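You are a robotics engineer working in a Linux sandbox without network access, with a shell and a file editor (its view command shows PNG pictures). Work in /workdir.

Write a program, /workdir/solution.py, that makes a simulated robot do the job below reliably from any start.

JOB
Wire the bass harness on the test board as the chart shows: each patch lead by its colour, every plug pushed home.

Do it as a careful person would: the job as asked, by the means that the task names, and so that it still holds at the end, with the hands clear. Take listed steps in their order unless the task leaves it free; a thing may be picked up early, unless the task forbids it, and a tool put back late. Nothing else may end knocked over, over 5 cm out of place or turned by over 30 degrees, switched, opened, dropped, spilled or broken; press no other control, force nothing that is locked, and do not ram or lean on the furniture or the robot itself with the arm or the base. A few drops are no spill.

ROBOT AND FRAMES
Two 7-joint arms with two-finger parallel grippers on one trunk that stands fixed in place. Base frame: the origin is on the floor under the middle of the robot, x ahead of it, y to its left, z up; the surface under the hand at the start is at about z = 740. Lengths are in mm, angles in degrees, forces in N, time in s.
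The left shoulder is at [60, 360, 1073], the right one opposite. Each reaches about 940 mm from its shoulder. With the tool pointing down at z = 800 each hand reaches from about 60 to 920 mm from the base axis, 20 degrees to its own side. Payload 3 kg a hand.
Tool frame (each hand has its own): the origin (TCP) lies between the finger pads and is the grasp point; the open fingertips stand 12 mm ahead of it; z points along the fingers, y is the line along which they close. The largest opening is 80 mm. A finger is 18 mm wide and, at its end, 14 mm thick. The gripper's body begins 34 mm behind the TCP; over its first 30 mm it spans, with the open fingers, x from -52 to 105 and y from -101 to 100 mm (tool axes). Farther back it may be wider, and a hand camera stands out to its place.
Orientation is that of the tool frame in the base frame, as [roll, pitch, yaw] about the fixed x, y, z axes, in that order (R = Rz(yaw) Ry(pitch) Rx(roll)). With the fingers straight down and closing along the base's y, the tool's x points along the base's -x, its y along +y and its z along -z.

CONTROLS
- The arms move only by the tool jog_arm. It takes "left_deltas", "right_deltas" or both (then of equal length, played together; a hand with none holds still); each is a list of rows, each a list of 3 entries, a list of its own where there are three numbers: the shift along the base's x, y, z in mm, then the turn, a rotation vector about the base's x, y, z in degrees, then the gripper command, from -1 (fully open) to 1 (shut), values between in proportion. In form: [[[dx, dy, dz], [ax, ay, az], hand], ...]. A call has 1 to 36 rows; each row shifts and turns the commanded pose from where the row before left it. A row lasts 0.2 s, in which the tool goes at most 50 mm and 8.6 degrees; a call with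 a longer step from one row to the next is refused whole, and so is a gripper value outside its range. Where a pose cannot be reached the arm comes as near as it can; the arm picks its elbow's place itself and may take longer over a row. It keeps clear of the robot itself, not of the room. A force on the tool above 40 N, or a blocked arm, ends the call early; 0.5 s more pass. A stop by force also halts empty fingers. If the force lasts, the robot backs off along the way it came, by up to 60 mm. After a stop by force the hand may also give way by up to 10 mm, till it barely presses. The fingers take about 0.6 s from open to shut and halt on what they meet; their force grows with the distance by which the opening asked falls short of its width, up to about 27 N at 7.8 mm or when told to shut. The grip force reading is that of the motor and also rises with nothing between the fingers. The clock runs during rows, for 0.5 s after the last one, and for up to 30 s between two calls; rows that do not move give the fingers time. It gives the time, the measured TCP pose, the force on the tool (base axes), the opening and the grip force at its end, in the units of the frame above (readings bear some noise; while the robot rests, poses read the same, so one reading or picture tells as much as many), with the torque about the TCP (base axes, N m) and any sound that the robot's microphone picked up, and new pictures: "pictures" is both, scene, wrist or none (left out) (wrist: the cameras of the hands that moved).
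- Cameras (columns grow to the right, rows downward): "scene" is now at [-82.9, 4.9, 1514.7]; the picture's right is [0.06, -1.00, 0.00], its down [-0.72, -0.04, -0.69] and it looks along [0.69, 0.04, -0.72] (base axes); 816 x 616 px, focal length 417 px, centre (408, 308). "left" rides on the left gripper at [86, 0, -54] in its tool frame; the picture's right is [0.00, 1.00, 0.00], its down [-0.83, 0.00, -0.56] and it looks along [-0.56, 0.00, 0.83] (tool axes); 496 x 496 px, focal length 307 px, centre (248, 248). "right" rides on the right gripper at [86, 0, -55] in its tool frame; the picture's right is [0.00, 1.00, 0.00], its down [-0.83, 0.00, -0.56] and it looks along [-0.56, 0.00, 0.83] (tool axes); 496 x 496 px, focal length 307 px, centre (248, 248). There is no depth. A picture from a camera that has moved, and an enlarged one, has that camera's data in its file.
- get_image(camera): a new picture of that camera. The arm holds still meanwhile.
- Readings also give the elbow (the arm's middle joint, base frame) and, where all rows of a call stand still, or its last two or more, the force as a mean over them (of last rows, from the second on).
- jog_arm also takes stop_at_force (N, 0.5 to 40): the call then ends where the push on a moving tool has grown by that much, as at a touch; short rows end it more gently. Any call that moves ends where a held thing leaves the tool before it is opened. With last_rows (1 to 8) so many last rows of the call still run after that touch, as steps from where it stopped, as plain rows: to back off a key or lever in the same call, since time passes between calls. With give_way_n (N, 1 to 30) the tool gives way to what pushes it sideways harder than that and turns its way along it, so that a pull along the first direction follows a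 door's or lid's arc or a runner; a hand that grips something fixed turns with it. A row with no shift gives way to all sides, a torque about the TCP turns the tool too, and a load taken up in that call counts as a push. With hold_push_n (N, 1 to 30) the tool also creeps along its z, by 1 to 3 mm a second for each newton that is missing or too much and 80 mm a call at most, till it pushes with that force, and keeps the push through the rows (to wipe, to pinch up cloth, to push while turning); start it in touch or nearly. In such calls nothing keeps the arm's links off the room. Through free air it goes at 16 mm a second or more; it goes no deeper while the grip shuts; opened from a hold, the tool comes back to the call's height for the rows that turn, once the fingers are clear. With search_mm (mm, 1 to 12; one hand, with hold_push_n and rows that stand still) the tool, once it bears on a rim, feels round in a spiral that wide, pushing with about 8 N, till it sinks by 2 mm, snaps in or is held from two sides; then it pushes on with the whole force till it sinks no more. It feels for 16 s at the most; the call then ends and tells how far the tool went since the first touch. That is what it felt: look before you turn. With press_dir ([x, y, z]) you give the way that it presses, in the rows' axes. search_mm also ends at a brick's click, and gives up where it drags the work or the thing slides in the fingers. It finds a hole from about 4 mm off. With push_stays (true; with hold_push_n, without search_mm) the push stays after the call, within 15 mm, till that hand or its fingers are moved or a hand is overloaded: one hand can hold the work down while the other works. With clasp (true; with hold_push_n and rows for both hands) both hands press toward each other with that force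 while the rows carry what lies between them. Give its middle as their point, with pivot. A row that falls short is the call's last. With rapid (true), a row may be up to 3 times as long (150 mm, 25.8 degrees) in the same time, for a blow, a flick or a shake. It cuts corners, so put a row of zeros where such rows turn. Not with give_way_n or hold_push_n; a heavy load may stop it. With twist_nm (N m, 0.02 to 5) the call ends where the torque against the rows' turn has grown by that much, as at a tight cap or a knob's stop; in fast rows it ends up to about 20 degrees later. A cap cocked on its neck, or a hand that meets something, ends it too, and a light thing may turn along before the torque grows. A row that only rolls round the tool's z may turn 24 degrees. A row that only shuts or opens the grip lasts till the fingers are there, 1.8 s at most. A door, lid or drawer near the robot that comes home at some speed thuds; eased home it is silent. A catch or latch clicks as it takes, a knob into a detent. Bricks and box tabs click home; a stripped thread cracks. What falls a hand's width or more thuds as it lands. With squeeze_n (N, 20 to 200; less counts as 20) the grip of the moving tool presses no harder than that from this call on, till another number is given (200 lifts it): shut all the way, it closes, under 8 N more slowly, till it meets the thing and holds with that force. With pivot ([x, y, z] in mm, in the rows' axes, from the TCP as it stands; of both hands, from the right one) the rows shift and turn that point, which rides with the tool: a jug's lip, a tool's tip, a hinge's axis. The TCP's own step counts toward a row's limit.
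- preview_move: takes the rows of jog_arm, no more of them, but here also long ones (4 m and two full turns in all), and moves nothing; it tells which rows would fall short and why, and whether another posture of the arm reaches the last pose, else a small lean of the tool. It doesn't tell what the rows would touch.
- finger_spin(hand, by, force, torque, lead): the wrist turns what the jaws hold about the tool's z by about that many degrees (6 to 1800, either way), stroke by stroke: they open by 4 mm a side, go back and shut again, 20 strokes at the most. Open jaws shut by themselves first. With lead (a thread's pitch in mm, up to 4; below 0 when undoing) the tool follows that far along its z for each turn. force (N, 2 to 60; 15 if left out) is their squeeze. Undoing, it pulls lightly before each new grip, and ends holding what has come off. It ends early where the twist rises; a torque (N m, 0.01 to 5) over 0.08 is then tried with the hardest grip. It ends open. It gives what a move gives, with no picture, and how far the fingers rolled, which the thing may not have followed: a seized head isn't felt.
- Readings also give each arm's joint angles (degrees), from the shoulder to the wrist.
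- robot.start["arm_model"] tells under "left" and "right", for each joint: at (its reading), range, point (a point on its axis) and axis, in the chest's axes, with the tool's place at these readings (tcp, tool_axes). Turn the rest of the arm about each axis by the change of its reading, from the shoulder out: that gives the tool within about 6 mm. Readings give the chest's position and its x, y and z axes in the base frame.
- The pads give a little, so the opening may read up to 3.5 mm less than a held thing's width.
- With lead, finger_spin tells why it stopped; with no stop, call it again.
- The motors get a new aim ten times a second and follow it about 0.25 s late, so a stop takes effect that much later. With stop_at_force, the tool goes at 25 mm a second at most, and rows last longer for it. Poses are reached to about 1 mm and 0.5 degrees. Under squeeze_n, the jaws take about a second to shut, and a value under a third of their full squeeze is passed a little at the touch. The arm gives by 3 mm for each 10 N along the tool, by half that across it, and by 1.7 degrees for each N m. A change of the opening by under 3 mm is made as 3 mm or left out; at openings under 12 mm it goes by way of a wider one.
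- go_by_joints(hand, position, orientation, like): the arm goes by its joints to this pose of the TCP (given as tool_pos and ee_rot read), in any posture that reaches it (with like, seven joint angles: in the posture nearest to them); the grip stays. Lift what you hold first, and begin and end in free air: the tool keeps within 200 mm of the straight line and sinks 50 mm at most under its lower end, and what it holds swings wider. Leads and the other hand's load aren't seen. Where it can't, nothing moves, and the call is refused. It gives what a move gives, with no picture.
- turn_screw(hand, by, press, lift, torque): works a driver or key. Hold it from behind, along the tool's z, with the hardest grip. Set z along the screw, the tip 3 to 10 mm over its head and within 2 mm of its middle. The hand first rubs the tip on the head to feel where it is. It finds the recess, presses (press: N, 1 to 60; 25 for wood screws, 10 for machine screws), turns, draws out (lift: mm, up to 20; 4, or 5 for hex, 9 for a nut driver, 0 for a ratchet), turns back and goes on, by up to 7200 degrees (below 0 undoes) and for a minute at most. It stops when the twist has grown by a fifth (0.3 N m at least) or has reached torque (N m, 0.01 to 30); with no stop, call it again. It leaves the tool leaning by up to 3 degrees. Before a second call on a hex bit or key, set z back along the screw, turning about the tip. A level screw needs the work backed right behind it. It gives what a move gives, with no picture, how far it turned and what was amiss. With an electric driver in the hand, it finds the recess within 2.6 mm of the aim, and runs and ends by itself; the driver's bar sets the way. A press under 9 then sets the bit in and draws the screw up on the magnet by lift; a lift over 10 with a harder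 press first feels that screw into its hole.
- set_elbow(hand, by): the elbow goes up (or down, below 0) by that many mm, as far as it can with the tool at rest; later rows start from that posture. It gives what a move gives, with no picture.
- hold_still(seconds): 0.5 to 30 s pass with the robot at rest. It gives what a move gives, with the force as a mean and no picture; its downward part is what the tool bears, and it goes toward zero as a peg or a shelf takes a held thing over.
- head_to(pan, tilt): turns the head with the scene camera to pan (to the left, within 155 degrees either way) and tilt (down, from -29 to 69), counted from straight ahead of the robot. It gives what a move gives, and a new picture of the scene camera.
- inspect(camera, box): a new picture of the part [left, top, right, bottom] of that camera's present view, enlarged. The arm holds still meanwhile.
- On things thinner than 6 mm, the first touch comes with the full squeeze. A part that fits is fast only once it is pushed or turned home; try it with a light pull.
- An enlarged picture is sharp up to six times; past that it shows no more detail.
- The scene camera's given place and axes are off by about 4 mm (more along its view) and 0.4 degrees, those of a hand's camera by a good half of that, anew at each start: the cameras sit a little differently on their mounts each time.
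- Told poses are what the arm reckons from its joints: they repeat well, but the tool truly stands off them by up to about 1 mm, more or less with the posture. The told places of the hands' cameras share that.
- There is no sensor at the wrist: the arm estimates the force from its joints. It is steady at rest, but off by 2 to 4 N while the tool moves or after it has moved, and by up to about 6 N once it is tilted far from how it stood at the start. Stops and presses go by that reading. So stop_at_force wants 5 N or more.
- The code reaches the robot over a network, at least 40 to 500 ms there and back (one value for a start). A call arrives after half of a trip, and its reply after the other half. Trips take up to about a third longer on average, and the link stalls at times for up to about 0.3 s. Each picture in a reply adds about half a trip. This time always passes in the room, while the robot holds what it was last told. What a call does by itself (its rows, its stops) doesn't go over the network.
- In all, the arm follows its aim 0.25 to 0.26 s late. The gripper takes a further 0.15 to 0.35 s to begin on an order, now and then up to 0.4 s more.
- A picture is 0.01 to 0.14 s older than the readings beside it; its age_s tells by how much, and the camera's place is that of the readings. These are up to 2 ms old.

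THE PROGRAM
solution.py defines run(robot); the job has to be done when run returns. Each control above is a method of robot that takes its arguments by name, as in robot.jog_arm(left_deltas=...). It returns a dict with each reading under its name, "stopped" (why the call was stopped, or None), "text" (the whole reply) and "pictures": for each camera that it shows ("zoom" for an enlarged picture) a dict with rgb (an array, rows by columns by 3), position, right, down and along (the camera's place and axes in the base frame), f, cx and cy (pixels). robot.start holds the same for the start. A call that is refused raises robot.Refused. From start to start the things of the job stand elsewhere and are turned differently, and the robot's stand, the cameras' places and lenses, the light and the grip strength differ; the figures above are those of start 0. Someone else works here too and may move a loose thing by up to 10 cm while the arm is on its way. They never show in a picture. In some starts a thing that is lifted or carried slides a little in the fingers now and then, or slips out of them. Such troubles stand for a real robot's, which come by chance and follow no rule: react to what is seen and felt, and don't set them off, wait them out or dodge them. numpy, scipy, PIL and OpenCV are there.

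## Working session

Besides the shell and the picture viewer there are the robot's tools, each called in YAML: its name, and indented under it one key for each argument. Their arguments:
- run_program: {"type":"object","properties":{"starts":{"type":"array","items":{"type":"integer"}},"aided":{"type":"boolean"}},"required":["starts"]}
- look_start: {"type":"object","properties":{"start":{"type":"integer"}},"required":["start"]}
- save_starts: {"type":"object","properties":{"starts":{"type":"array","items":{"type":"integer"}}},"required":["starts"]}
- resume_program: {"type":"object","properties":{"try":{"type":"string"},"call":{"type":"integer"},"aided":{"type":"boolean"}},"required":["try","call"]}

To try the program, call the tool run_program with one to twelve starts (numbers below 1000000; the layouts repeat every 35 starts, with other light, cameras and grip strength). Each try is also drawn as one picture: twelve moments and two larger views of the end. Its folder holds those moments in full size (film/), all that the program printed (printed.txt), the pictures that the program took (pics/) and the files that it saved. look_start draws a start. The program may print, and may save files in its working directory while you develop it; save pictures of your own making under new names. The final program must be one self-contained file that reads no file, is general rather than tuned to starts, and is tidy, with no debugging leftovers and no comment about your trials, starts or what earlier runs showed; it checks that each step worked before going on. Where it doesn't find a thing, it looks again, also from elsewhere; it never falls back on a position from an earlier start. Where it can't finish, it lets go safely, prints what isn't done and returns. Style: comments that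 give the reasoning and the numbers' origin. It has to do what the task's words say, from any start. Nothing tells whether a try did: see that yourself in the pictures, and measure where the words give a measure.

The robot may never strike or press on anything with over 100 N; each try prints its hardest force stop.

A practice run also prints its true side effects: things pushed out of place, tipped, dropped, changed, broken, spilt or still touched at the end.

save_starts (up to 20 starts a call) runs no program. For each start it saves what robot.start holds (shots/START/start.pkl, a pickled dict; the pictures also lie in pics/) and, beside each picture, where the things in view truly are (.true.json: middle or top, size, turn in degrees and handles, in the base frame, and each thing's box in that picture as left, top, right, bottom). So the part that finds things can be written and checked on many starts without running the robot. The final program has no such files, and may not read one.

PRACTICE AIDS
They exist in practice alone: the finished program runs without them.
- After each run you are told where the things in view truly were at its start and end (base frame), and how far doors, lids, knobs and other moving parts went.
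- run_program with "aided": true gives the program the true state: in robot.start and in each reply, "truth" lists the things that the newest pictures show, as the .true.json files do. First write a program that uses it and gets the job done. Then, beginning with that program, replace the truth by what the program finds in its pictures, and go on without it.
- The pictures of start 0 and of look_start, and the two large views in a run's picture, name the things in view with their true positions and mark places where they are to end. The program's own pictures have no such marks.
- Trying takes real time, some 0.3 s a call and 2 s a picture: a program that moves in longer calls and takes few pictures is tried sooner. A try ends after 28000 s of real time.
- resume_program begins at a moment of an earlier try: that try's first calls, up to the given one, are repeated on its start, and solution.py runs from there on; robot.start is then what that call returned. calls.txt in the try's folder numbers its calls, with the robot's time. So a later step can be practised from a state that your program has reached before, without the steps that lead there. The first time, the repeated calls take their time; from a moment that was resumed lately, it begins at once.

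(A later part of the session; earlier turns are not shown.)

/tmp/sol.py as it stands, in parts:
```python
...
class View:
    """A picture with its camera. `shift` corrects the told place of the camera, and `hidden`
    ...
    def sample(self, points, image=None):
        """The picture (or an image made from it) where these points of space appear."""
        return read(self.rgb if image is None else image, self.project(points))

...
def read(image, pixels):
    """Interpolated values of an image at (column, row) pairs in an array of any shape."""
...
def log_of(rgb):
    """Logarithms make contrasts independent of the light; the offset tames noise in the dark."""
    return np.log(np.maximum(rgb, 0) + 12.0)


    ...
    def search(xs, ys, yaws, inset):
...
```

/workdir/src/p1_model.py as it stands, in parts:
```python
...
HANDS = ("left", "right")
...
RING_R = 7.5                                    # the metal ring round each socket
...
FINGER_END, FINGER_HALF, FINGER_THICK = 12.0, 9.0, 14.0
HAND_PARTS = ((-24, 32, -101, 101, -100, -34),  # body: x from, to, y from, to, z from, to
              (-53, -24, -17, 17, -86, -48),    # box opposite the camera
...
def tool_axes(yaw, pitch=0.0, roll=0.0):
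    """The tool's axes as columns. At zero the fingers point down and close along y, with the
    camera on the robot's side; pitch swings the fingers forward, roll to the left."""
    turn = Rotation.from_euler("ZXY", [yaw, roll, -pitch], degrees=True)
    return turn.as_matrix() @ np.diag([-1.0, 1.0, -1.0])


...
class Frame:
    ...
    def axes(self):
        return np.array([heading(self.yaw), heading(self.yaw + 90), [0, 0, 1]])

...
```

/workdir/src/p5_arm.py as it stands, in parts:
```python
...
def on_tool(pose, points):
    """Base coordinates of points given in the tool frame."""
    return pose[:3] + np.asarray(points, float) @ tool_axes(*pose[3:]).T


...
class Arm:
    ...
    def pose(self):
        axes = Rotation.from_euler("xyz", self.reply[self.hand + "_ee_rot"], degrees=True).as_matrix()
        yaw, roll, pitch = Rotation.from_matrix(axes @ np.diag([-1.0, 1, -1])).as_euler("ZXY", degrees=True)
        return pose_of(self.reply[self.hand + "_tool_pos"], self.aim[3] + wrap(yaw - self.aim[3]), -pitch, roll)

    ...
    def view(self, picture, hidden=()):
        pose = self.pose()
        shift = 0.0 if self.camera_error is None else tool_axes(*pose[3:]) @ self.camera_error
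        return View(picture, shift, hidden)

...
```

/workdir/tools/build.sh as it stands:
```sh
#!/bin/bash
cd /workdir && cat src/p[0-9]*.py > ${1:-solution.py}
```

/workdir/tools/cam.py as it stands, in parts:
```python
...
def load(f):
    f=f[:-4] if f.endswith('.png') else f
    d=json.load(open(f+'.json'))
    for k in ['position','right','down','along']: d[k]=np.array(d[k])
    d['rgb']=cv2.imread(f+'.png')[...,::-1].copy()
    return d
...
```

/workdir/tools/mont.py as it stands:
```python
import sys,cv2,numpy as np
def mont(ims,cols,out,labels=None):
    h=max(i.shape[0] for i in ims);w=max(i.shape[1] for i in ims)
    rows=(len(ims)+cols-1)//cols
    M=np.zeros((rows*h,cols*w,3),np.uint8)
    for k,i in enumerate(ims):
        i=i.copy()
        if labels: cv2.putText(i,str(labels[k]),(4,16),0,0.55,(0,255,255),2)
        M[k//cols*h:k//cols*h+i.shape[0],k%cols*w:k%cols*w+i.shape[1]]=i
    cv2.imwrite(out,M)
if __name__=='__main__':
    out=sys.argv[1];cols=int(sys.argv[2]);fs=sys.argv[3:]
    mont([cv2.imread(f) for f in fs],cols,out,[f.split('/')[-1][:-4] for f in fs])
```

run_program:
  starts: [0,1,3,4,8,12,14,16,20,24,29,34]

```text
start 0: the program ran to its end; ended at 55 s after 40 calls; force stops 0; side effects: none; picture: runs/016_start0/film.png
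truly, at the start (base frame, mm): red patch lead middle [743.0, 343.0, 743.0]; red plug middle [844.0, 365.0, 746.0], turned -88.0 degrees; red plug middle [845.0, 327.0, 746.0], turned -88.0 degrees; white patch lead middle [571.0, -262.0, 743.0]; white plug middle [677.0, -262.0, 746.0], turned -100.0 degrees; white plug middle [671.0, -299.0, 746.0], turned -100.0 degrees; blue patch lead middle [652.0, 321.0, 744.0]; blue plug middle [741.0, 379.0, 746.0], turned -68.0 degrees; blue plug middle [756.0, 344.0, 746.0], turned -66.0 degrees; green patch lead middle [563.0, -329.0, 743.0]; green plug middle [669.0, -338.0, 746.0], turned -105.0 degrees; green plug middle [659.0, -375.0, 746.0], turned -105.0 degrees
truly, at the end (base frame, mm): red patch lead middle [743.0, 343.0, 743.0]; red plug middle [844.0, 365.0, 746.0], turned -88.0 degrees; red plug middle [845.0, 327.0, 746.0], turned -88.0 degrees; white patch lead middle [571.0, -262.0, 743.0]; white plug middle [677.0, -262.0, 746.0], turned -100.0 degrees; white plug middle [671.0, -299.0, 746.0], turned -100.0 degrees; blue patch lead middle [652.0, 321.0, 744.0]; blue plug middle [741.0, 379.0, 746.0], turned -68.0 degrees; blue plug middle [756.0, 344.0, 746.0], turned -66.0 degrees; green patch lead middle [563.0, -329.0, 743.0]; green plug middle [669.0, -338.0, 746.0], turned -105.0 degrees; green plug middle [659.0, -375.0, 746.0], turned -105.0 degrees
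['stopped', 'text', 'taken', 'pictures'] taken
['stopped', 'text', '2.46 times; it has an f, cx and cy of its own', 'pictures']
left 0 [ 0.82 -0.09  0.5   0.03  0.1   0.1 ] [-0.08  0.51 -1.   -0.03 -0.4  -0.48] 234 26.6
left 2 [ 0.28 -0.5   0.4  -0.03  0.   -0.1 ] [ 0.28 -0.2  -0.3  -0.03  0.   -0.1 ] 180 41.9
right 4 [-0.43 -0.1  -0.1  -0.1   0.1   0.  ] [ 0.37  0.3  -0.1  -0.1  -0.4   0.  ] 129 44.8
right 7 [-0.42 -0.21  0.5   0.05 -0.1   0.19] [-0.42 -0.11 -0.3   0.05 -0.1   0.19] 215 28.2

start 1: the program ran to its end; ended at 48 s after 38 calls; force stops 0; side effects: none; picture: runs/016_start1/film.png
truly, at the start (base frame, mm): red patch lead middle [791.0, 385.0, 743.0]; red plug middle [894.0, 377.0, 746.0], turned -105.0 degrees; red plug middle [884.0, 340.0, 746.0], turned -105.0 degrees; white patch lead middle [811.0, -430.0, 743.0]; white plug middle [886.0, -359.0, 746.0], turned -57.0 degrees; white plug middle [906.0, -391.0, 746.0], turned -57.0 degrees; blue patch lead middle [684.0, 274.0, 743.0]; blue plug middle [788.0, 295.0, 746.0], turned -89.0 degrees; blue plug middle [789.0, 257.0, 746.0], turned -89.0 degrees; green patch lead middle [641.0, -420.0, 743.0]; green plug middle [741.0, -455.0, 746.0], turned -120.0 degrees; green plug middle [723.0, -488.0, 746.0], turned -120.0 degrees
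truly, at the end (base frame, mm): red patch lead middle [791.0, 385.0, 743.0]; red plug middle [894.0, 377.0, 746.0], turned -105.0 degrees; red plug middle [884.0, 340.0, 746.0], turned -105.0 degrees; white patch lead middle [811.0, -430.0, 743.0]; white plug middle [886.0, -359.0, 746.0], turned -57.0 degrees; white plug middle [906.0, -391.0, 746.0], turned -57.0 degrees; blue patch lead middle [684.0, 274.0, 743.0]; blue plug middle [788.0, 295.0, 746.0], turned -89.0 degrees; blue plug middle [789.0, 257.0, 746.0], turned -89.0 degrees; green patch lead middle [641.0, -420.0, 743.0]; green plug middle [741.0, -455.0, 746.0], turned -120.0 degrees; green plug middle [723.0, -488.0, 746.0], turned -120.0 degrees
['stopped', 'text', 'taken', 'pictures'] taken
['stopped', 'text', '2.89 times; it has an f, cx and cy of its own', 'pictures']
left 0 [ 0.58 -0.69  0.6  -0.13 -0.1  -0.1 ] [-0.32 -0.29 -0.3   0.18 -0.1   0.29] 166 35.1
left 2 [ 0.62 -1.2   0.4  -0.2   0.1  -0.  ] [-0.28  0.4   0.   -0.2   0.1  -0.  ] 95 45.5
right 4 [ 0.03  0.3   0.   -0.07  0.    0.1 ] [ 0.13  0.1   0.1  -0.07  0.    0.1 ] 143 37.6
right 7 [ 0.42 -0.71  0.2  -0.07  0.1   0.1 ] [ 0.42 -0.71  0.   -0.1   0.1   0.  ] 200 18.3

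start 3: the program ran to its end; ended at 56 s after 40 calls; force stops 0; side effects: none; picture: runs/016_start3/film.png
truly, at the start (base frame, mm): red patch lead middle [455.0, 344.0, 743.0]; red plug middle [558.0, 344.0, 746.0], turned -100.0 degrees; red plug middle [551.0, 307.0, 746.0], turned -100.0 degrees; white patch lead middle [692.0, -331.0, 744.0]; white plug middle [755.0, -243.0, 746.0], turned -64.0 degrees; white plug middle [771.0, -277.0, 746.0], turned -64.0 degrees; blue patch lead middle [408.0, 212.0, 743.0]; blue plug middle [513.0, 226.0, 746.0], turned -93.0 degrees; blue plug middle [512.0, 188.0, 746.0], turned -93.0 degrees; green patch lead middle [667.0, -402.0, 743.0]; green plug middle [762.0, -449.0, 746.0], turned -127.0 degrees; green plug middle [739.0, -480.0, 746.0], turned -127.0 degrees; wiring chart middle [785.0, 58.0, 873.0], turned -91.0 degrees
truly, at the end (base frame, mm): red patch lead middle [455.0, 344.0, 743.0]; red plug middle [558.0, 344.0, 746.0], turned -100.0 degrees; red plug middle [551.0, 307.0, 746.0], turned -100.0 degrees; white patch lead middle [692.0, -331.0, 744.0]; white plug middle [755.0, -243.0, 746.0], turned -64.0 degrees; white plug middle [771.0, -277.0, 746.0], turned -64.0 degrees; blue patch lead middle [408.0, 212.0, 743.0]; blue plug middle [513.0, 226.0, 746.0], turned -93.0 degrees; blue plug middle [512.0, 188.0, 746.0], turned -93.0 degrees; green patch lead middle [667.0, -402.0, 743.0]; green plug middle [762.0, -449.0, 746.0], turned -127.0 degrees; green plug middle [739.0, -480.0, 746.0], turned -127.0 degrees
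['stopped', 'text', 'taken', 'pictures'] taken
['stopped', 'text', '2.83 times; it has an f, cx and cy of its own', 'pictures']
left 0 [0.62 0.41 0.3  0.13 0.   0.1 ] [-0.28  0.01 -0.7   0.13  0.1   0.1 ] 240 52.4
left 2 [0.68 0.1  0.4  0.13 0.   0.1 ] [-0.22 -0.5  -0.2   0.13  0.    0.1 ] 193 61.5
right 4 [ 0.37  0.3   0.6  -0.15  0.    0.19] [ 0.07 -0.8   0.   -0.32  0.1   0.29] 215 59.0
right 7 [-0.62  0.19  0.1   0.   -0.    0.  ] [-0.32  0.59  0.2  -0.1  -0.    0.  ] 286 39.7

start 4: the program ran to its end; ended at 49 s after 37 calls; force stops 0; side effects: none; picture: runs/016_start4/film.png
truly, at the start (base frame, mm): red patch lead middle [530.0, 274.0, 743.0]; red plug middle [618.0, 328.0, 746.0], turned -69.0 degrees; red plug middle [632.0, 293.0, 746.0], turned -69.0 degrees; white patch lead middle [648.0, -439.0, 743.0]; white plug middle [751.0, -411.0, 746.0], turned -85.0 degrees; white plug middle [754.0, -449.0, 746.0], turned -85.0 degrees; blue patch lead middle [743.0, 175.0, 743.0]; blue plug middle [840.0, 163.0, 746.0], turned -93.0 degrees; blue plug middle [838.0, 125.0, 746.0], turned -93.0 degrees; green patch lead middle [755.0, -465.0, 743.0]; green plug middle [854.0, -424.0, 746.0], turned -99.0 degrees; green plug middle [848.0, -461.0, 746.0], turned -99.0 degrees
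truly, at the end (base frame, mm): red patch lead middle [530.0, 274.0, 743.0]; red plug middle [618.0, 328.0, 746.0], turned -69.0 degrees; red plug middle [632.0, 293.0, 746.0], turned -69.0 degrees; white patch lead middle [648.0, -439.0, 743.0]; white plug middle [751.0, -411.0, 746.0], turned -85.0 degrees; white plug middle [754.0, -449.0, 746.0], turned -85.0 degrees; blue patch lead middle [743.0, 175.0, 743.0]; green patch lead middle [755.0, -465.0, 743.0]; green plug middle [854.0, -424.0, 746.0], turned -99.0 degrees; green plug middle [848.0, -461.0, 746.0], turned -99.0 degrees
['stopped', 'text', 'taken', 'pictures'] taken
['stopped', 'text', '3.06 times; it has an f, cx and cy of its own', 'pictures']
left 0 [-0.2  0.2  0.5 -0.1 -0.   0. ] [ 0.2  0.  -0.4 -0.1 -0.   0. ] 194 38.9
left 2 [-0.7 -0.1  1.  -0.2 -0.   0. ] [-0.8 -0.1 -0.2 -0.2 -0.   0. ] 110 49.3
right 4 [-0.2   0.    0.1   0.07  0.   -0.1 ] [-0.2   0.    0.1   0.07  0.   -0.1 ] 200 36.8
right 7 [-0.5  -0.5  -0.7   0.07  0.   -0.1 ] [-0.5  -0.4   0.2  -0.25  0.    0.19] 246 15.2

start 8: the program ran to its end; ended at 50 s after 40 calls; force stops 0; side effects: none; picture: runs/016_start8/film.png
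truly, at the start (base frame, mm): red patch lead middle [706.0, 264.0, 743.0]; red plug middle [809.0, 266.0, 746.0], turned -99.0 degrees; red plug middle [803.0, 229.0, 746.0], turned -99.0 degrees; white patch lead middle [535.0, -377.0, 743.0]; white plug middle [630.0, -425.0, 746.0], turned -127.0 degrees; white plug middle [606.0, -456.0, 746.0], turned -127.0 degrees; blue patch lead middle [704.0, 158.0, 743.0]; blue plug middle [783.0, 175.0, 746.0], turned -53.0 degrees; blue plug middle [806.0, 145.0, 746.0], turned -53.0 degrees; green patch lead middle [678.0, -519.0, 743.0]; green plug middle [766.0, -460.0, 746.0], turned -67.0 degrees; green plug middle [781.0, -495.0, 746.0], turned -67.0 degrees
truly, at the end (base frame, mm): red patch lead middle [706.0, 264.0, 743.0]; red plug middle [809.0, 266.0, 746.0], turned -99.0 degrees; red plug middle [803.0, 229.0, 746.0], turned -99.0 degrees; white patch lead middle [535.0, -377.0, 743.0]; white plug middle [630.0, -425.0, 746.0], turned -127.0 degrees; white plug middle [606.0, -456.0, 746.0], turned -127.0 degrees; blue patch lead middle [704.0, 158.0, 743.0]; blue plug middle [783.0, 175.0, 746.0], turned -53.0 degrees; blue plug middle [806.0, 145.0, 746.0], turned -53.0 degrees; green patch lead middle [678.0, -519.0, 743.0]; green plug middle [766.0, -460.0, 746.0], turned -67.0 degrees; green plug middle [781.0, -495.0, 746.0], turned -67.0 degrees
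['stopped', 'text', 'taken', 'pictures'] taken
['stopped', 'text', '2.65 times; it has an f, cx and cy of its own', 'pictures']
left 0 [ 0.5 -0.3 -0.6  0.   0.   0. ] [0.1 0.8 0.  0.  0.  0. ] 225 37.1
left 2 [ 0.3 -0.6 -0.1 -0.1 -0.   0. ] [ 0.4  0.7 -0.3  0.5 -0.   0. ] 134 48.9
right 4 [-0.3  -0.3   0.2   0.03  0.    0.1 ] [-0.6  -0.2  -0.3   0.03  0.    0.1 ] 243 45.7
right 7 [-0.3  -0.9  -0.4   0.03  0.    0.1 ] [-0.3  -0.6  -0.5   0.03  0.    0.1 ] 290 22.6

start 12: the program ran to its end; ended at 51 s after 40 calls; force stops 0; side effects: none; picture: runs/016_start12/film.png
truly, at the start (base frame, mm): red patch lead middle [639.0, 285.0, 743.0]; red plug middle [729.0, 336.0, 746.0], turned -71.0 degrees; red plug middle [742.0, 300.0, 746.0], turned -71.0 degrees; white patch lead middle [564.0, -427.0, 743.0]; white plug middle [669.0, -411.0, 746.0], turned -91.0 degrees; white plug middle [668.0, -449.0, 746.0], turned -91.0 degrees; blue patch lead middle [751.0, 76.0, 797.0]; blue plug middle [829.0, 102.0, 746.0], turned -88.0 degrees; blue plug middle [830.0, 64.0, 746.0], turned -88.0 degrees; green patch lead middle [729.0, -494.0, 743.0]; green plug middle [832.0, -527.0, 746.0], turned -126.0 degrees; green plug middle [810.0, -558.0, 746.0], turned -126.0 degrees
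truly, at the end (base frame, mm): red patch lead middle [639.0, 285.0, 743.0]; red plug middle [729.0, 336.0, 746.0], turned -71.0 degrees; red plug middle [742.0, 300.0, 746.0], turned -71.0 degrees; white patch lead middle [564.0, -427.0, 743.0]; white plug middle [669.0, -411.0, 746.0], turned -91.0 degrees; white plug middle [668.0, -449.0, 746.0], turned -91.0 degrees; blue patch lead middle [751.0, 76.0, 797.0]; green patch lead middle [729.0, -494.0, 743.0]; green plug middle [832.0, -527.0, 746.0], turned -126.0 degrees; green plug middle [810.0, -558.0, 746.0], turned -126.0 degrees
['stopped', 'text', 'taken', 'pictures'] taken
['stopped', 'text', '2.84 times; it has an f, cx and cy of its own', 'pictures']
left 0 [-0.5  -1.    0.1  -0.13 -0.1  -0.1 ] [ 0.2  0.7  0.  -0.1 -0.1  0. ] 199 44.3
left 2 [-0.3 -0.8  0.6 -0.1 -0.1  0. ] [-0.1   0.4   0.2  -0.23 -0.2  -0.1 ] 113 53.2
right 4 [-0.9  0.1  0.4  0.  -0.   0. ] [-0.5 -0.3 -0.5  0.  -0.   0. ] 209 39.4
right 7 [-0.8 -1.1  0.2  0.   0.1  0. ] [ 0.4  0.6  0.3  0.  -0.   0. ] 255 17.5

start 14: the program ran to its end; ended at 59 s after 40 calls; force stops 0; side effects: none; picture: runs/016_start14/film.png
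truly, at the start (base frame, mm): red patch lead middle [532.0, 510.0, 743.0]; red plug middle [627.0, 469.0, 746.0], turned -124.0 degrees; red plug middle [605.0, 437.0, 746.0], turned -124.0 degrees; white patch lead middle [469.0, -275.0, 743.0]; white plug middle [575.0, -273.0, 746.0], turned -99.0 degrees; white plug middle [569.0, -311.0, 746.0], turned -99.0 degrees; blue patch lead middle [588.0, 392.0, 743.0]; blue plug middle [694.0, 379.0, 746.0], turned -107.0 degrees; blue plug middle [682.0, 343.0, 746.0], turned -107.0 degrees; green patch lead middle [577.0, -421.0, 743.0]; green plug middle [678.0, -387.0, 746.0], turned -82.0 degrees; green plug middle [683.0, -425.0, 746.0], turned -82.0 degrees; wiring chart middle [824.0, -7.0, 873.0], turned -91.0 degrees
truly, at the end (base frame, mm): red patch lead middle [532.0, 510.0, 743.0]; red plug middle [627.0, 469.0, 746.0], turned -124.0 degrees; red plug middle [605.0, 437.0, 746.0], turned -124.0 degrees; white patch lead middle [469.0, -275.0, 743.0]; white plug middle [575.0, -273.0, 746.0], turned -99.0 degrees; white plug middle [569.0, -311.0, 746.0], turned -99.0 degrees; blue patch lead middle [588.0, 392.0, 743.0]; blue plug middle [694.0, 379.0, 746.0], turned -107.0 degrees; blue plug middle [682.0, 343.0, 746.0], turned -107.0 degrees; green patch lead middle [577.0, -421.0, 743.0]; green plug middle [678.0, -387.0, 746.0], turned -82.0 degrees; green plug middle [683.0, -425.0, 746.0], turned -82.0 degrees
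['stopped', 'text', 'taken', 'pictures'] taken
['stopped', 'text', '2.57 times; it has an f, cx and cy of its own', 'pictures']
left 0 [-0.6  0.6  0.5 -0.2 -0.   0. ] [ 0.2  0.2 -0.5 -0.2 -0.   0. ] 274 41.6
left 2 [-0.3  0.2  0.3 -0.1 -0.   0. ] [ 0.6  0.   0.   0.4 -0.   0. ] 217 55.4
right 4 [-0.1 -0.2  1.  -0.3  0.2  0. ] [-0.1  0.7 -0.1 -0.2 -0.3  0. ] 192 60.8
right 7 [-0.5  -0.2   0.8  -0.07  0.    0.1 ] [ 0.3   0.1  -0.1   0.25  0.1  -0.19] 251 46.5

start 16: the program ran to its end; ended at 59 s after 39 calls; force stops 0; side effects: none; picture: runs/016_start16/film.png
truly, at the start (base frame, mm): red patch lead middle [658.0, 343.0, 743.0]; red plug middle [761.0, 348.0, 746.0], turned -98.0 degrees; red plug middle [756.0, 310.0, 746.0], turned -98.0 degrees; white patch lead middle [691.0, -391.0, 743.0]; white plug middle [795.0, -381.0, 746.0], turned -126.0 degrees; white plug middle [773.0, -412.0, 746.0], turned -126.0 degrees; blue patch lead middle [720.0, 179.0, 743.0]; blue plug middle [823.0, 204.0, 746.0], turned -87.0 degrees; blue plug middle [826.0, 167.0, 746.0], turned -87.0 degrees; green patch lead middle [513.0, -508.0, 743.0]; green plug middle [614.0, -476.0, 746.0], turned -83.0 degrees; green plug middle [618.0, -514.0, 746.0], turned -83.0 degrees; wiring chart middle [856.0, -80.0, 873.0], turned -84.0 degrees
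truly, at the end (base frame, mm): red patch lead middle [658.0, 343.0, 743.0]; red plug middle [756.0, 310.0, 746.0], turned -98.0 degrees; white patch lead middle [691.0, -391.0, 743.0]; white plug middle [773.0, -412.0, 746.0], turned -126.0 degrees; blue patch lead middle [720.0, 179.0, 743.0]; blue plug middle [826.0, 167.0, 746.0], turned -87.0 degrees; green patch lead middle [513.0, -508.0, 743.0]; green plug middle [614.0, -476.0, 746.0], turned -83.0 degrees; green plug middle [618.0, -514.0, 746.0], turned -83.0 degrees
['stopped', 'text', 'taken', 'pictures'] taken
['stopped', 'text', '3.19 times; it has an f, cx and cy of its own', 'pictures']
left 0 [0.52 0.41 0.8  0.   0.1  0.  ] [-0.18 -0.09  0.    0.    0.1   0.  ] 232 46.8
left 2 [ 0.38 -0.3   1.3   0.    0.2   0.  ] [-0.32  0.1   0.2   0.    0.1   0.  ] 142 55.9
right 4 [-1.23 -0.1   0.1  -0.07  0.    0.1 ] [-0.53 -0.4  -0.6  -0.13  0.   -0.48] 239 45.5
right 7 [-1.02 -0.11  0.4   0.13  0.1   0.1 ] [-0.12 -0.71  0.    0.13  0.1   0.1 ] 287 22.6

start 20: the program ran to its end; ended at 60 s after 40 calls; force stops 0; side effects: none; picture: runs/016_start20/film.png
truly, at the start (base frame, mm): red patch lead middle [463.0, 419.0, 743.0]; red plug middle [571.0, 431.0, 746.0], turned -90.0 degrees; red plug middle [557.0, 399.0, 746.0], turned -86.0 degrees; white patch lead middle [632.0, -364.0, 743.0]; white plug middle [718.0, -303.0, 746.0], turned -65.0 degrees; white plug middle [734.0, -337.0, 746.0], turned -65.0 degrees; blue patch lead middle [424.0, 376.0, 744.0]; blue plug middle [521.0, 350.0, 746.0], turned -119.0 degrees; blue plug middle [514.0, 311.0, 746.0], turned -118.0 degrees; green patch lead middle [550.0, -357.0, 744.0]; green plug middle [656.0, -358.0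, 746.0], turned -102.0 degrees; green plug middle [648.0, -396.0, 746.0], turned -101.0 degrees; wiring chart middle [830.0, -23.0, 873.0], turned -92.0 degrees
truly, at the end (base frame, mm): red patch lead middle [463.0, 419.0, 743.0]; red plug middle [571.0, 431.0, 746.0], turned -90.0 degrees; red plug middle [557.0, 399.0, 746.0], turned -86.0 degrees; white patch lead middle [632.0, -364.0, 743.0]; white plug middle [718.0, -303.0, 746.0], turned -65.0 degrees; white plug middle [734.0, -337.0, 746.0], turned -65.0 degrees; blue patch lead middle [424.0, 376.0, 744.0]; blue plug middle [521.0, 350.0, 746.0], turned -119.0 degrees; blue plug middle [514.0, 311.0, 746.0], turned -118.0 degrees; green patch lead middle [550.0, -357.0, 744.0]; green plug middle [656.0, -358.0, 746.0], turned -102.0 degrees; green plug middle [648.0, -396.0, 746.0], turned -101.0 degrees
['stopped', 'text', 'taken', 'pictures'] taken
['stopped', 'text', '2.81 times; it has an f, cx and cy of its own', 'pictures']
left 0 [ 0.52  0.61  0.2   0.03 -0.1   0.1 ] [-0.08 -0.29  0.3   0.05  0.4   0.19] 277 45.9
left 2 [-0.32 -1.    0.6   0.15 -0.2   0.19] [ 0.28 -0.5   0.3  -0.15 -0.3  -0.19] 217 58.9
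right 4 [-0.13  0.7   1.4   0.17  0.   -0.1 ] [0.07 0.1  0.4  0.05 0.   0.19] 186 64.2
right 7 [-0.72 -0.01  0.7   0.05  0.    0.19] [ 0.48 -0.11  0.8   0.15  0.    0.19] 245 50.8

start 24: the program ran to its end; ended at 56 s after 39 calls; force stops 0; side effects: none; picture: runs/016_start24/film.png
truly, at the start (base frame, mm): red patch lead middle [664.0, 325.0, 743.0]; red plug middle [767.0, 337.0, 746.0], turned -94.0 degrees; red plug middle [765.0, 299.0, 746.0], turned -94.0 degrees; white patch lead middle [583.0, -404.0, 743.0]; white plug middle [668.0, -340.0, 746.0], turned -63.0 degrees; white plug middle [685.0, -374.0, 746.0], turned -63.0 degrees; blue patch lead middle [769.0, 263.0, 743.0]; blue plug middle [874.0, 238.0, 746.0], turned -119.0 degrees; blue plug middle [856.0, 205.0, 746.0], turned -119.0 degrees; green patch lead middle [781.0, -486.0, 743.0]; green plug middle [886.0, -501.0, 746.0], turned -109.0 degrees; green plug middle [874.0, -537.0, 746.0], turned -109.0 degrees
truly, at the end (base frame, mm): red patch lead middle [664.0, 325.0, 743.0]; red plug middle [767.0, 337.0, 746.0], turned -94.0 degrees; red plug middle [765.0, 299.0, 746.0], turned -94.0 degrees; white patch lead middle [583.0, -404.0, 743.0]; white plug middle [668.0, -340.0, 746.0], turned -63.0 degrees; white plug middle [685.0, -374.0, 746.0], turned -63.0 degrees; blue patch lead middle [769.0, 263.0, 743.0]; blue plug middle [874.0, 238.0, 746.0], turned -119.0 degrees; blue plug middle [856.0, 205.0, 746.0], turned -119.0 degrees; green patch lead middle [781.0, -486.0, 743.0]; green plug middle [886.0, -501.0, 746.0], turned -109.0 degrees; green plug middle [874.0, -537.0, 746.0], turned -109.0 degrees
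['stopped', 'text', 'taken', 'pictures'] taken
['stopped', 'text', '2.81 times; it has an f, cx and cy of its own', 'pictures']
left 0 [ 1.78  1.01  0.4  -0.25 -0.1   0.19] [-0.22  0.51 -0.2   0.    0.2   0.  ] 149 38.0
left 2 [ 0.72  0.   -0.1  -0.1   0.2   0.  ] [ 0.42 -0.4  -0.2   0.    0.2   0.  ] 68 47.4
right 4 [ 0.43 -1.    0.    0.03 -0.1   0.1 ] [-0.07  0.2  -0.1   0.03 -0.1   0.1 ] 166 33.2
right 7 [ 0.42 -0.51 -0.4   0.    0.    0.  ] [-0.48  0.09 -0.4   0.    0.    0.  ] 207 12.4

start 29: the program ran to its end; ended at 58 s after 40 calls; force stops 0; side effects: none; picture: runs/016_start29/film.png
truly, at the start (base frame, mm): red patch lead middle [699.0, 395.0, 747.0]; red plug middle [783.0, 454.0, 746.0], turned -65.0 degrees; red plug middle [799.0, 420.0, 746.0], turned -65.0 degrees; white patch lead middle [809.0, -195.0, 745.0]; white plug middle [886.0, -144.0, 746.0], turned -111.0 degrees; white plug middle [872.0, -180.0, 746.0], turned -111.0 degrees; blue patch lead middle [622.0, 386.0, 743.0]; blue plug middle [727.0, 371.0, 746.0], turned -109.0 degrees; blue plug middle [715.0, 335.0, 746.0], turned -109.0 degrees; green patch lead middle [737.0, -266.0, 743.0]; green plug middle [845.0, -273.0, 746.0], turned -109.0 degrees; green plug middle [832.0, -309.0, 746.0], turned -109.0 degrees
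truly, at the end (base frame, mm): red patch lead middle [699.0, 395.0, 747.0]; red plug middle [783.0, 454.0, 746.0], turned -65.0 degrees; red plug middle [799.0, 420.0, 746.0], turned -65.0 degrees; white patch lead middle [809.0, -195.0, 745.0]; white plug middle [886.0, -144.0, 746.0], turned -111.0 degrees; white plug middle [872.0, -180.0, 746.0], turned -111.0 degrees; blue patch lead middle [622.0, 386.0, 743.0]; blue plug middle [727.0, 371.0, 746.0], turned -109.0 degrees; blue plug middle [715.0, 335.0, 746.0], turned -109.0 degrees; green patch lead middle [737.0, -266.0, 743.0]
['stopped', 'text', 'taken', 'pictures'] taken
['stopped', 'text', '2.85 times; it has an f, cx and cy of its own', 'pictures']
left 0 [0.3  0.1  0.2  0.23 0.   0.1 ] [ 0.6  -0.3   0.    0.13  0.    0.1 ] 245 30.4
left 2 [ 0.1  -1.1   0.2   0.13  0.    0.1 ] [-0.    0.7   0.5  -0.25  0.    0.19] 191 46.0
right 4 [-0.1  -0.3  -0.4  -0.23  0.   -0.1 ] [ 0.   -0.1  -0.3  -0.13  0.1  -0.1 ] 141 50.6
right 7 [-0.2 -0.4  0.7 -0.1  0.1  0. ] [-0.3   0.9  -0.5  -0.13 -0.4  -0.1 ] 230 34.6

start 34: the program ran to its end; ended at 48 s after 39 calls; force stops 0; side effects: none; picture: runs/016_start34/film.png
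truly, at the start (base frame, mm): red patch lead middle [791.0, 262.0, 743.0]; red plug middle [862.0, 268.0, 746.0], turned -55.0 degrees; red plug middle [884.0, 237.0, 746.0], turned -55.0 degrees; white patch lead middle [532.0, -382.0, 743.0]; white plug middle [615.0, -316.0, 746.0], turned -62.0 degrees; white plug middle [633.0, -350.0, 746.0], turned -62.0 degrees; blue patch lead middle [625.0, 253.0, 743.0]; blue plug middle [703.0, 325.0, 746.0], turned -58.0 degrees; blue plug middle [723.0, 293.0, 746.0], turned -58.0 degrees; green patch lead middle [769.0, -327.0, 743.0]; green plug middle [874.0, -343.0, 746.0], turned -109.0 degrees; green plug middle [862.0, -379.0, 746.0], turned -109.0 degrees
truly, at the end (base frame, mm): red patch lead middle [791.0, 262.0, 743.0]; white patch lead middle [532.0, -382.0, 743.0]; white plug middle [615.0, -316.0, 746.0], turned -62.0 degrees; white plug middle [633.0, -350.0, 746.0], turned -62.0 degrees; blue patch lead middle [625.0, 253.0, 743.0]; blue plug middle [703.0, 325.0, 746.0], turned -58.0 degrees; green patch lead middle [769.0, -327.0, 743.0]
['stopped', 'text', 'taken', 'pictures'] taken
['stopped', 'text', '3.14 times; it has an f, cx and cy of its own', 'pictures']
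left 0 [-0.02 -0.79  0.7  -0.1   0.1   0.  ] [-0.02  0.11 -0.5   0.4  -0.4   0.  ] 226 28.4
left 2 [ 0.12 -1.2   0.8   0.1  -0.    0.  ] [-1.08  0.2  -0.3  -0.4  -0.   -0.  ] 163 41.9
right 4 [-0.37 -0.3   0.   -0.13  0.   -0.1 ] [ 0.23 -0.   -0.1   0.25  0.    0.19] 160 46.6
right 7 [-0.48 -0.31  0.    0.25  0.    0.19] [ 0.72  0.29 -0.3   0.25  0.    0.19] 237 28.8
```

```bash
cd /workdir
cat > /tmp/a.py <<'E'
import sys,pickle,cv2;sys.path[:0]=['tools','/tmp']
from mont import mont
ims=[]
for s,h in ((0,'left'),(4,'right'),(34,'left')):
    d=pickle.load(open(f'runs/016_start{s}/cal.pkl','rb'))
    for k in ('full',('tip',-1),'tips','board',('sock',2 if h=='left' else 7)): ims.append(cv2.resize(d[h,k]['rgb'][...,::-1],(380,380),interpolation=cv2.INTER_AREA))
mont(ims,5,'v/a.png')
E
python3 /tmp/a.py
```

```text
(no output)
```

View /workdir/v/a.png

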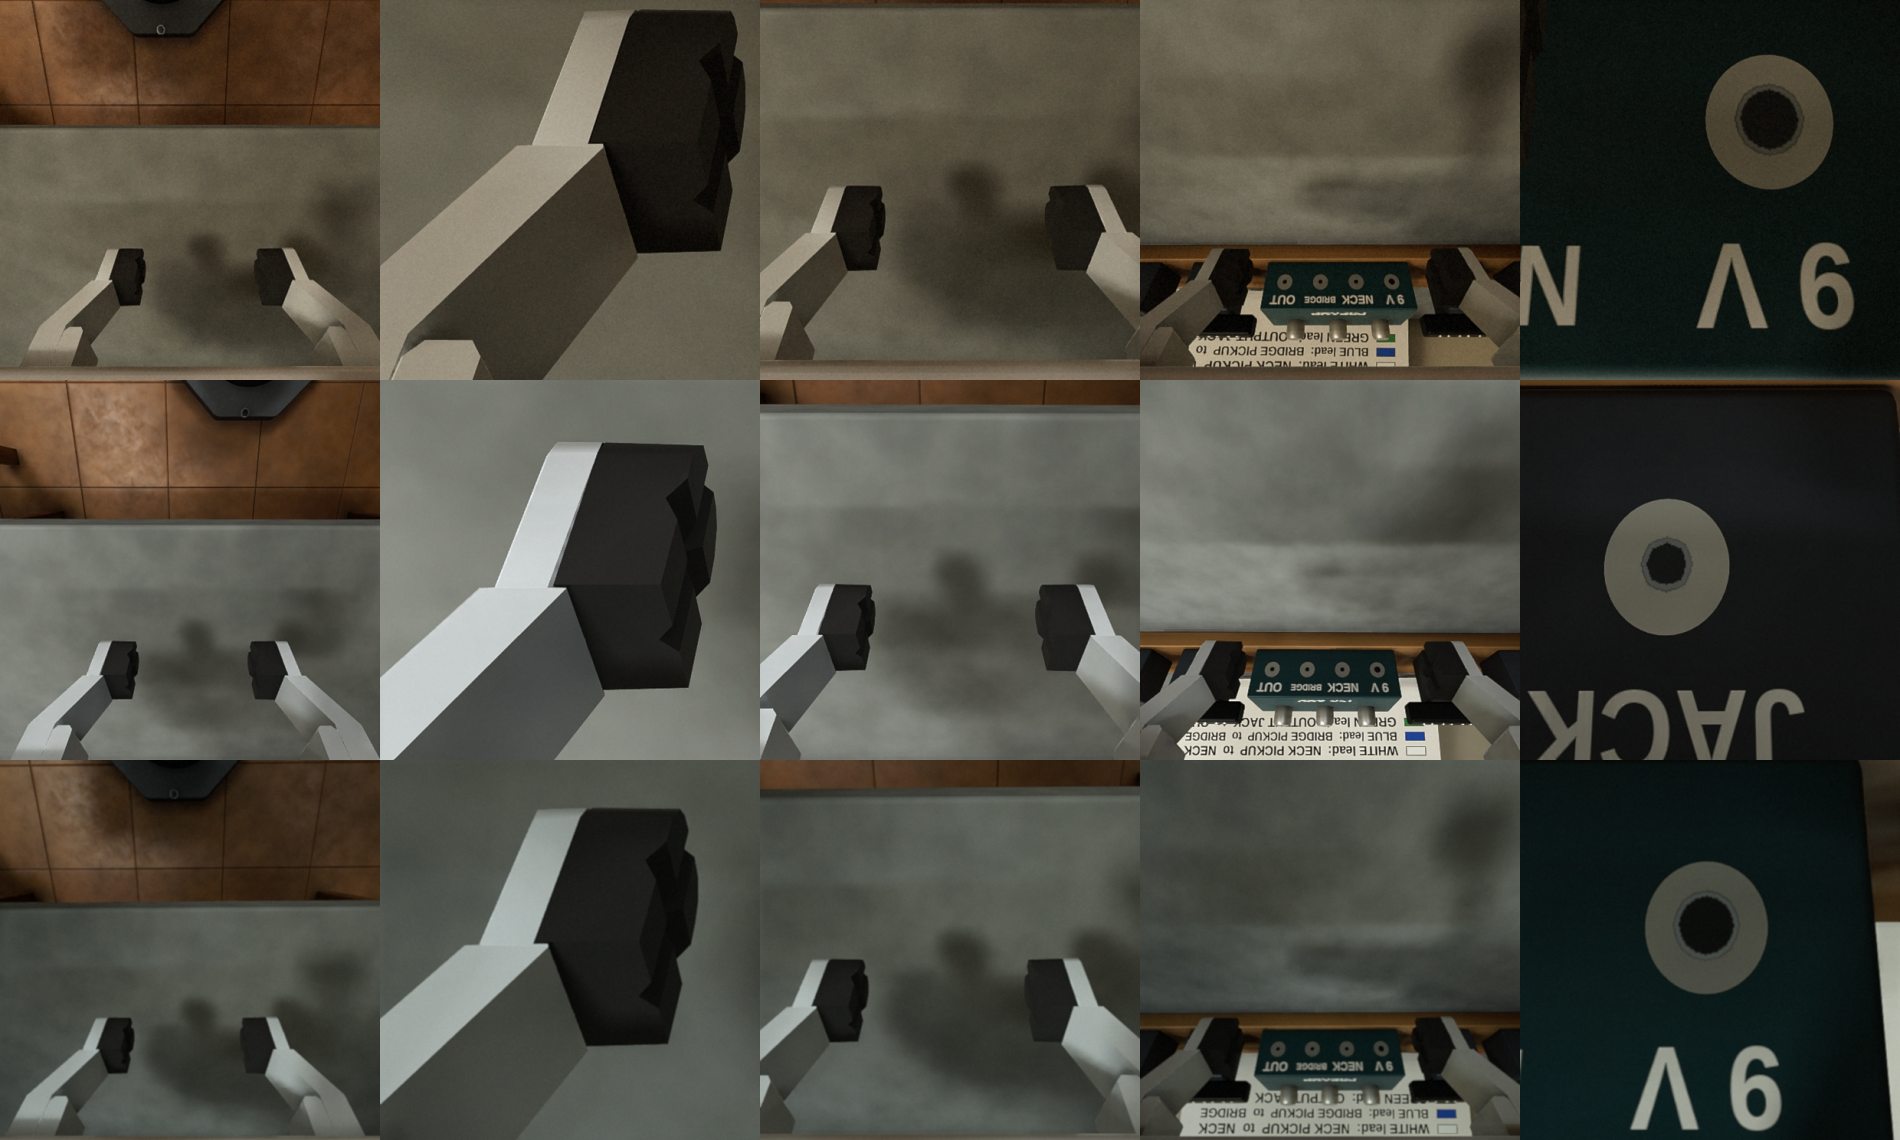

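```bash
cd /workdir && cat > src/p4_close.py <<'E'


# ==== Close measurements with a hand camera =====================================================

def climb(score, start, steps, reach=3, rounds=4):
    """Coarse-to-fine grid search. `score` rates many rows of parameters at once."""
    best = np.asarray(start, float)
    offsets = np.array(list(itertools.product(range(-reach, reach + 1), repeat=len(best))))
    for k in range(rounds):
        tries = best + offsets * np.asarray(steps) / 2.5 ** k
        rating = score(tries, 2.5 ** -k)
        best = tries[rating.argmax()]
    return best, float(rating.max())


def contrast(bright, dark, full=0.6):
    """Near 1 where `bright` is at least `full` (a logarithm) over `dark`."""
    return np.tanh((bright - dark) / full)


def camera_error(view, pose, width):
    """Where the camera truly sits, less its told place (tool axes), or None. It is told some
    3 mm wrong, but the dark finger pads are where the robot says, so three edges of each pad
    fix it: the tip, the joint with the pale finger, and the far rear edge."""
    along = np.linspace(0.2, 0.8, 5)[:, None]
    edges, outward = [], []
    for side in (-1, 1):
        inner, outer = side * (width / 2 + 1), side * (width / 2 + PAD_THICK)
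        for a, b, out in (([PAD_X, inner, PAD_TIP], [PAD_X, outer, PAD_TIP], [0, 0, 1]),
                          ([PAD_X, outer, PAD_TIP], [PAD_X, outer, PAD_REAR], [0, side, 0]),
                          ([-PAD_X, inner, PAD_REAR], [-PAD_X, outer, PAD_REAR], [0, 0, -1])):
            edges.append(a + along * np.subtract(b, a))
            outward.append(np.tile(out, (len(along), 1)))
    edges, outward = np.vstack(edges), np.vstack(outward)
    grey = log_of(cv2.GaussianBlur(view.rgb.mean(-1), (0, 0), 1.0))

    def score(errors, scale):
        points, gap = edges - errors[:, None], max(1.2 * scale, 0.35) * outward
        return contrast(view.sample(on_tool(pose, points + gap), grey),
                        view.sample(on_tool(pose, points - gap), grey), 1.0).mean(1)

    error, rating = climb(score, np.zeros(3), np.full(3, 1.2), reach=7)
    return error if rating > 0.3 else None


def find_ring(view, board, place, spread):
    """The middle of a socket's ring near this place, and the ring's radius, both as they would
    be in the plane of the board's face; or None."""
    plane = board.axes()[1:]
    turn = np.radians(np.arange(0, 360, 10))
    circle = np.stack([np.cos(turn), np.sin(turn)], -1) @ plane
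    grey = log_of(cv2.GaussianBlur(view.rgb.mean(-1), (0, 0), 1.0))

    def score(tries, scale):
        middle, radius = place + (tries[:, :2] @ plane)[:, None], tries[:, 2, None, None]
        gap = max(1.2 * scale, 0.25)
        rim = contrast(view.sample(middle + (radius - gap) * circle, grey),
                       view.sample(middle + (radius + gap) * circle, grey), 1.0).mean(1)
        hole = contrast(view.sample(middle + 0.75 * radius * circle[::3], grey),
                        view.sample(middle + 0.8 * circle[::3], grey)).mean(1)
        return 0.8 * rim + 0.2 * hole

    best, rating = climb(score, [0, 0, RING_R], [spread / 8, spread / 8, 0.1], reach=8)
    return (place + best[:2] @ plane, best[2]) if rating > 0.5 else None
E
python3 - <<'E'
p='/workdir/src/p1_model.py';s=open(p).read()
s=s.replace("HAND_PARTS = (","PAD_X, PAD_THICK, PAD_TIP, PAD_REAR = 9.0, 10.0, 12.0, -10.0    # a finger's dark pad\nHAND_PARTS = (")
open(p,'w').write(s)
E
tools/build.sh /tmp/sol.py; cat > /tmp/a.py <<'E'
import sys,pickle,cv2,glob,time;sys.path[:0]=['tools','/tmp']
import sol
from sol import *
from mont import mont
np.set_printoptions(precision=2,suppress=True,linewidth=150)
D=[pickle.load(open(f,'rb')) for f in sorted(glob.glob('runs/016*/cal.pkl'))]
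# direct measurement of edges with told camera
def edge(v,pose,a,b,out):
    grey=cv2.GaussianBlur(v.rgb.mean(-1),(0,0),1);t=np.arange(-7,7,.02);al=np.linspace(.35,.65,5)[:,None]
    P=(np.array(a)+al*np.subtract(b,a))[None]+t[:,None,None]*np.array(out)
    g=np.log(v.sample(on_tool(pose,P),grey).mean(1)+12);d=g[20:]-g[:-20];return t[10+d.argmax()]
M=[]
for d in D:
  for h in HANDS:
    p=d[h,'tips'];v=View(p);w=p['width'];pose=p['pose'];row=[]
    for s in (-1,1):
        row+=[edge(v,pose,[9,s*(w/2+1),12],[9,s*(w/2+10),12],[0,0,1]),edge(v,pose,[9,s*(w/2+10),12],[9,s*(w/2+10),-10],[0,s,0]),edge(v,pose,[-9,s*(w/2+1),-10],[-9,s*(w/2+10),-10],[0,0,-1])]
    t=time.process_time();e=camera_error(v,pose,w)
    M.append(row);print(h,w,np.array(row),e,(v.place-pose[:3])@tool_axes(*pose[3:]))
print(np.mean(M,0),np.median(M,0),time.process_time()-t)
E
python3 /tmp/a.py
```

```text
left 50.1 [ 1.88 -4.9  -6.8   1.5   4.22  5.26] [ 0.84 -4.61 -2.45] [ 85.97  -0.08 -54.78]
right 50.1 [-6.8   1.9  -0.6  -6.56 -3.22 -0.48] [ 1.36  2.59 -1.12] [ 85.05  -0.42 -54.94]
left 49.9 [-6.8  -0.04 -0.2  -6.8  -2.96 -0.28] [3.33 1.49 4.99] [ 85.04  -1.01 -55.67]
right 49.9 [-5.96 -2.52 -1.46 -5.9   0.86 -1.52] [ 1.8  -1.76  4.4 ] [ 85.51  -0.62 -55.13]
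left 50.0 [-3.2  -3.1  -4.36 -2.7   1.14 -4.74] [ 2.24 -2.21  1.08] [ 86.24  -0.7  -54.97]
right 50.0 [-4.76  0.68 -2.36 -4.28 -1.06 -2.5 ] [0.39 0.91 4.2 ] [ 86.02  -0.74 -55.09]
left 50.0 [-0.8  -0.36 -6.46 -0.52 -0.4  -6.5 ] [ 0.88  0.   -0.12] [ 86.65   0.05 -54.72]
right 50.0 [-2.3   0.12 -5.32 -2.14 -2.   -5.12] [1.95 1.12 0.64] [ 86.13  -0.22 -54.59]
left 49.9 [-2.56 -2.92 -6.56 -2.48 -2.86 -6.56] [ 6.8  -0.08 -3.31] [ 84.71  -0.02 -55.07]
right 49.9 [-6.14 -1.28 -1.44 -6.14 -0.52 -1.26] [ 1.92 -0.36  4.64] [ 85.09  -0.5  -54.84]
left 50.0 [-3.98 -1.9  -3.38 -3.9   0.2  -3.46] [ 1.87 -1.08  2.48] [ 86.26   0.52 -54.95]
right 50.0 [-0.28  1.18 -6.8  -0.32 -2.2  -6.76] [ 1.01  1.73 -0.6 ] [ 85.89   0.   -54.73]
left 50.2 [-4.12 -2.46 -3.2  -4.26  0.56 -3.2 ] [ 2.06 -1.56  2.45] [ 86.24   1.2  -55.26]
right 50.2 [-2.1  -0.26 -5.24 -1.8  -0.7  -5.28] [1.03 0.19 1.01] [ 86.07   0.08 -55.  ]
left 50.1 [-3.    0.36 -3.5  -2.74  0.26 -3.72] [-0.59  0.    3.35] [ 86.48   0.5  -54.99]
right 50.1 [-1.58 -2.48 -5.36 -1.48  2.24 -5.44] [ 0.2  -2.4   1.36] [ 86.25  -0.1  -54.53]
left 50.0 [-0.38 -1.3  -6.1  -0.42  2.54 -6.22] [-1.45 -1.92  1.56] [ 86.14   0.8  -54.75]
right 50.0 [-0.04 -0.9  -6.5   0.06 -1.96  4.14] [ 3.27  0.6  -2.87] [ 85.63   0.1  -54.91]
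left 49.9 [-2.82 -1.94 -5.86 -2.44 -2.84 -5.98] [ 5.67  0.56 -2.  ] [ 86.7    0.86 -55.16]
right 49.9 [-2.12 -0.98 -4.96 -1.78  0.92 -5.12] [ 0.03 -0.93  1.92] [ 86.04   0.18 -54.61]
left 50.0 [-0.44 -0.92 -6.52 -0.68  0.32 -6.52] [ 0.64 -0.67  0.03] [ 86.24   1.48 -55.26]
right 50.0 [-4.48 -3.76 -3.46 -4.76 -0.24 -3.44] [ 4.53 -1.87  0.96] [ 86.04   0.31 -54.9 ]
left 49.9 [-0.24 -3.24 -6.02 -0.5  -0.5   1.16] [ 4.24 -1.49 -3.33] [ 84.69   0.62 -55.8 ]
right 49.9 [-5.74 -1.24 -2.64 -5.54 -3.2  -2.58] [5.15 1.01 1.53] [ 85.28  -0.18 -55.4 ]
[-2.87 -1.34 -4.38 -2.77 -0.48 -3.17] [-2.69 -1.26 -5.1  -2.46 -0.45 -3.59] 0.09039200700000016
```

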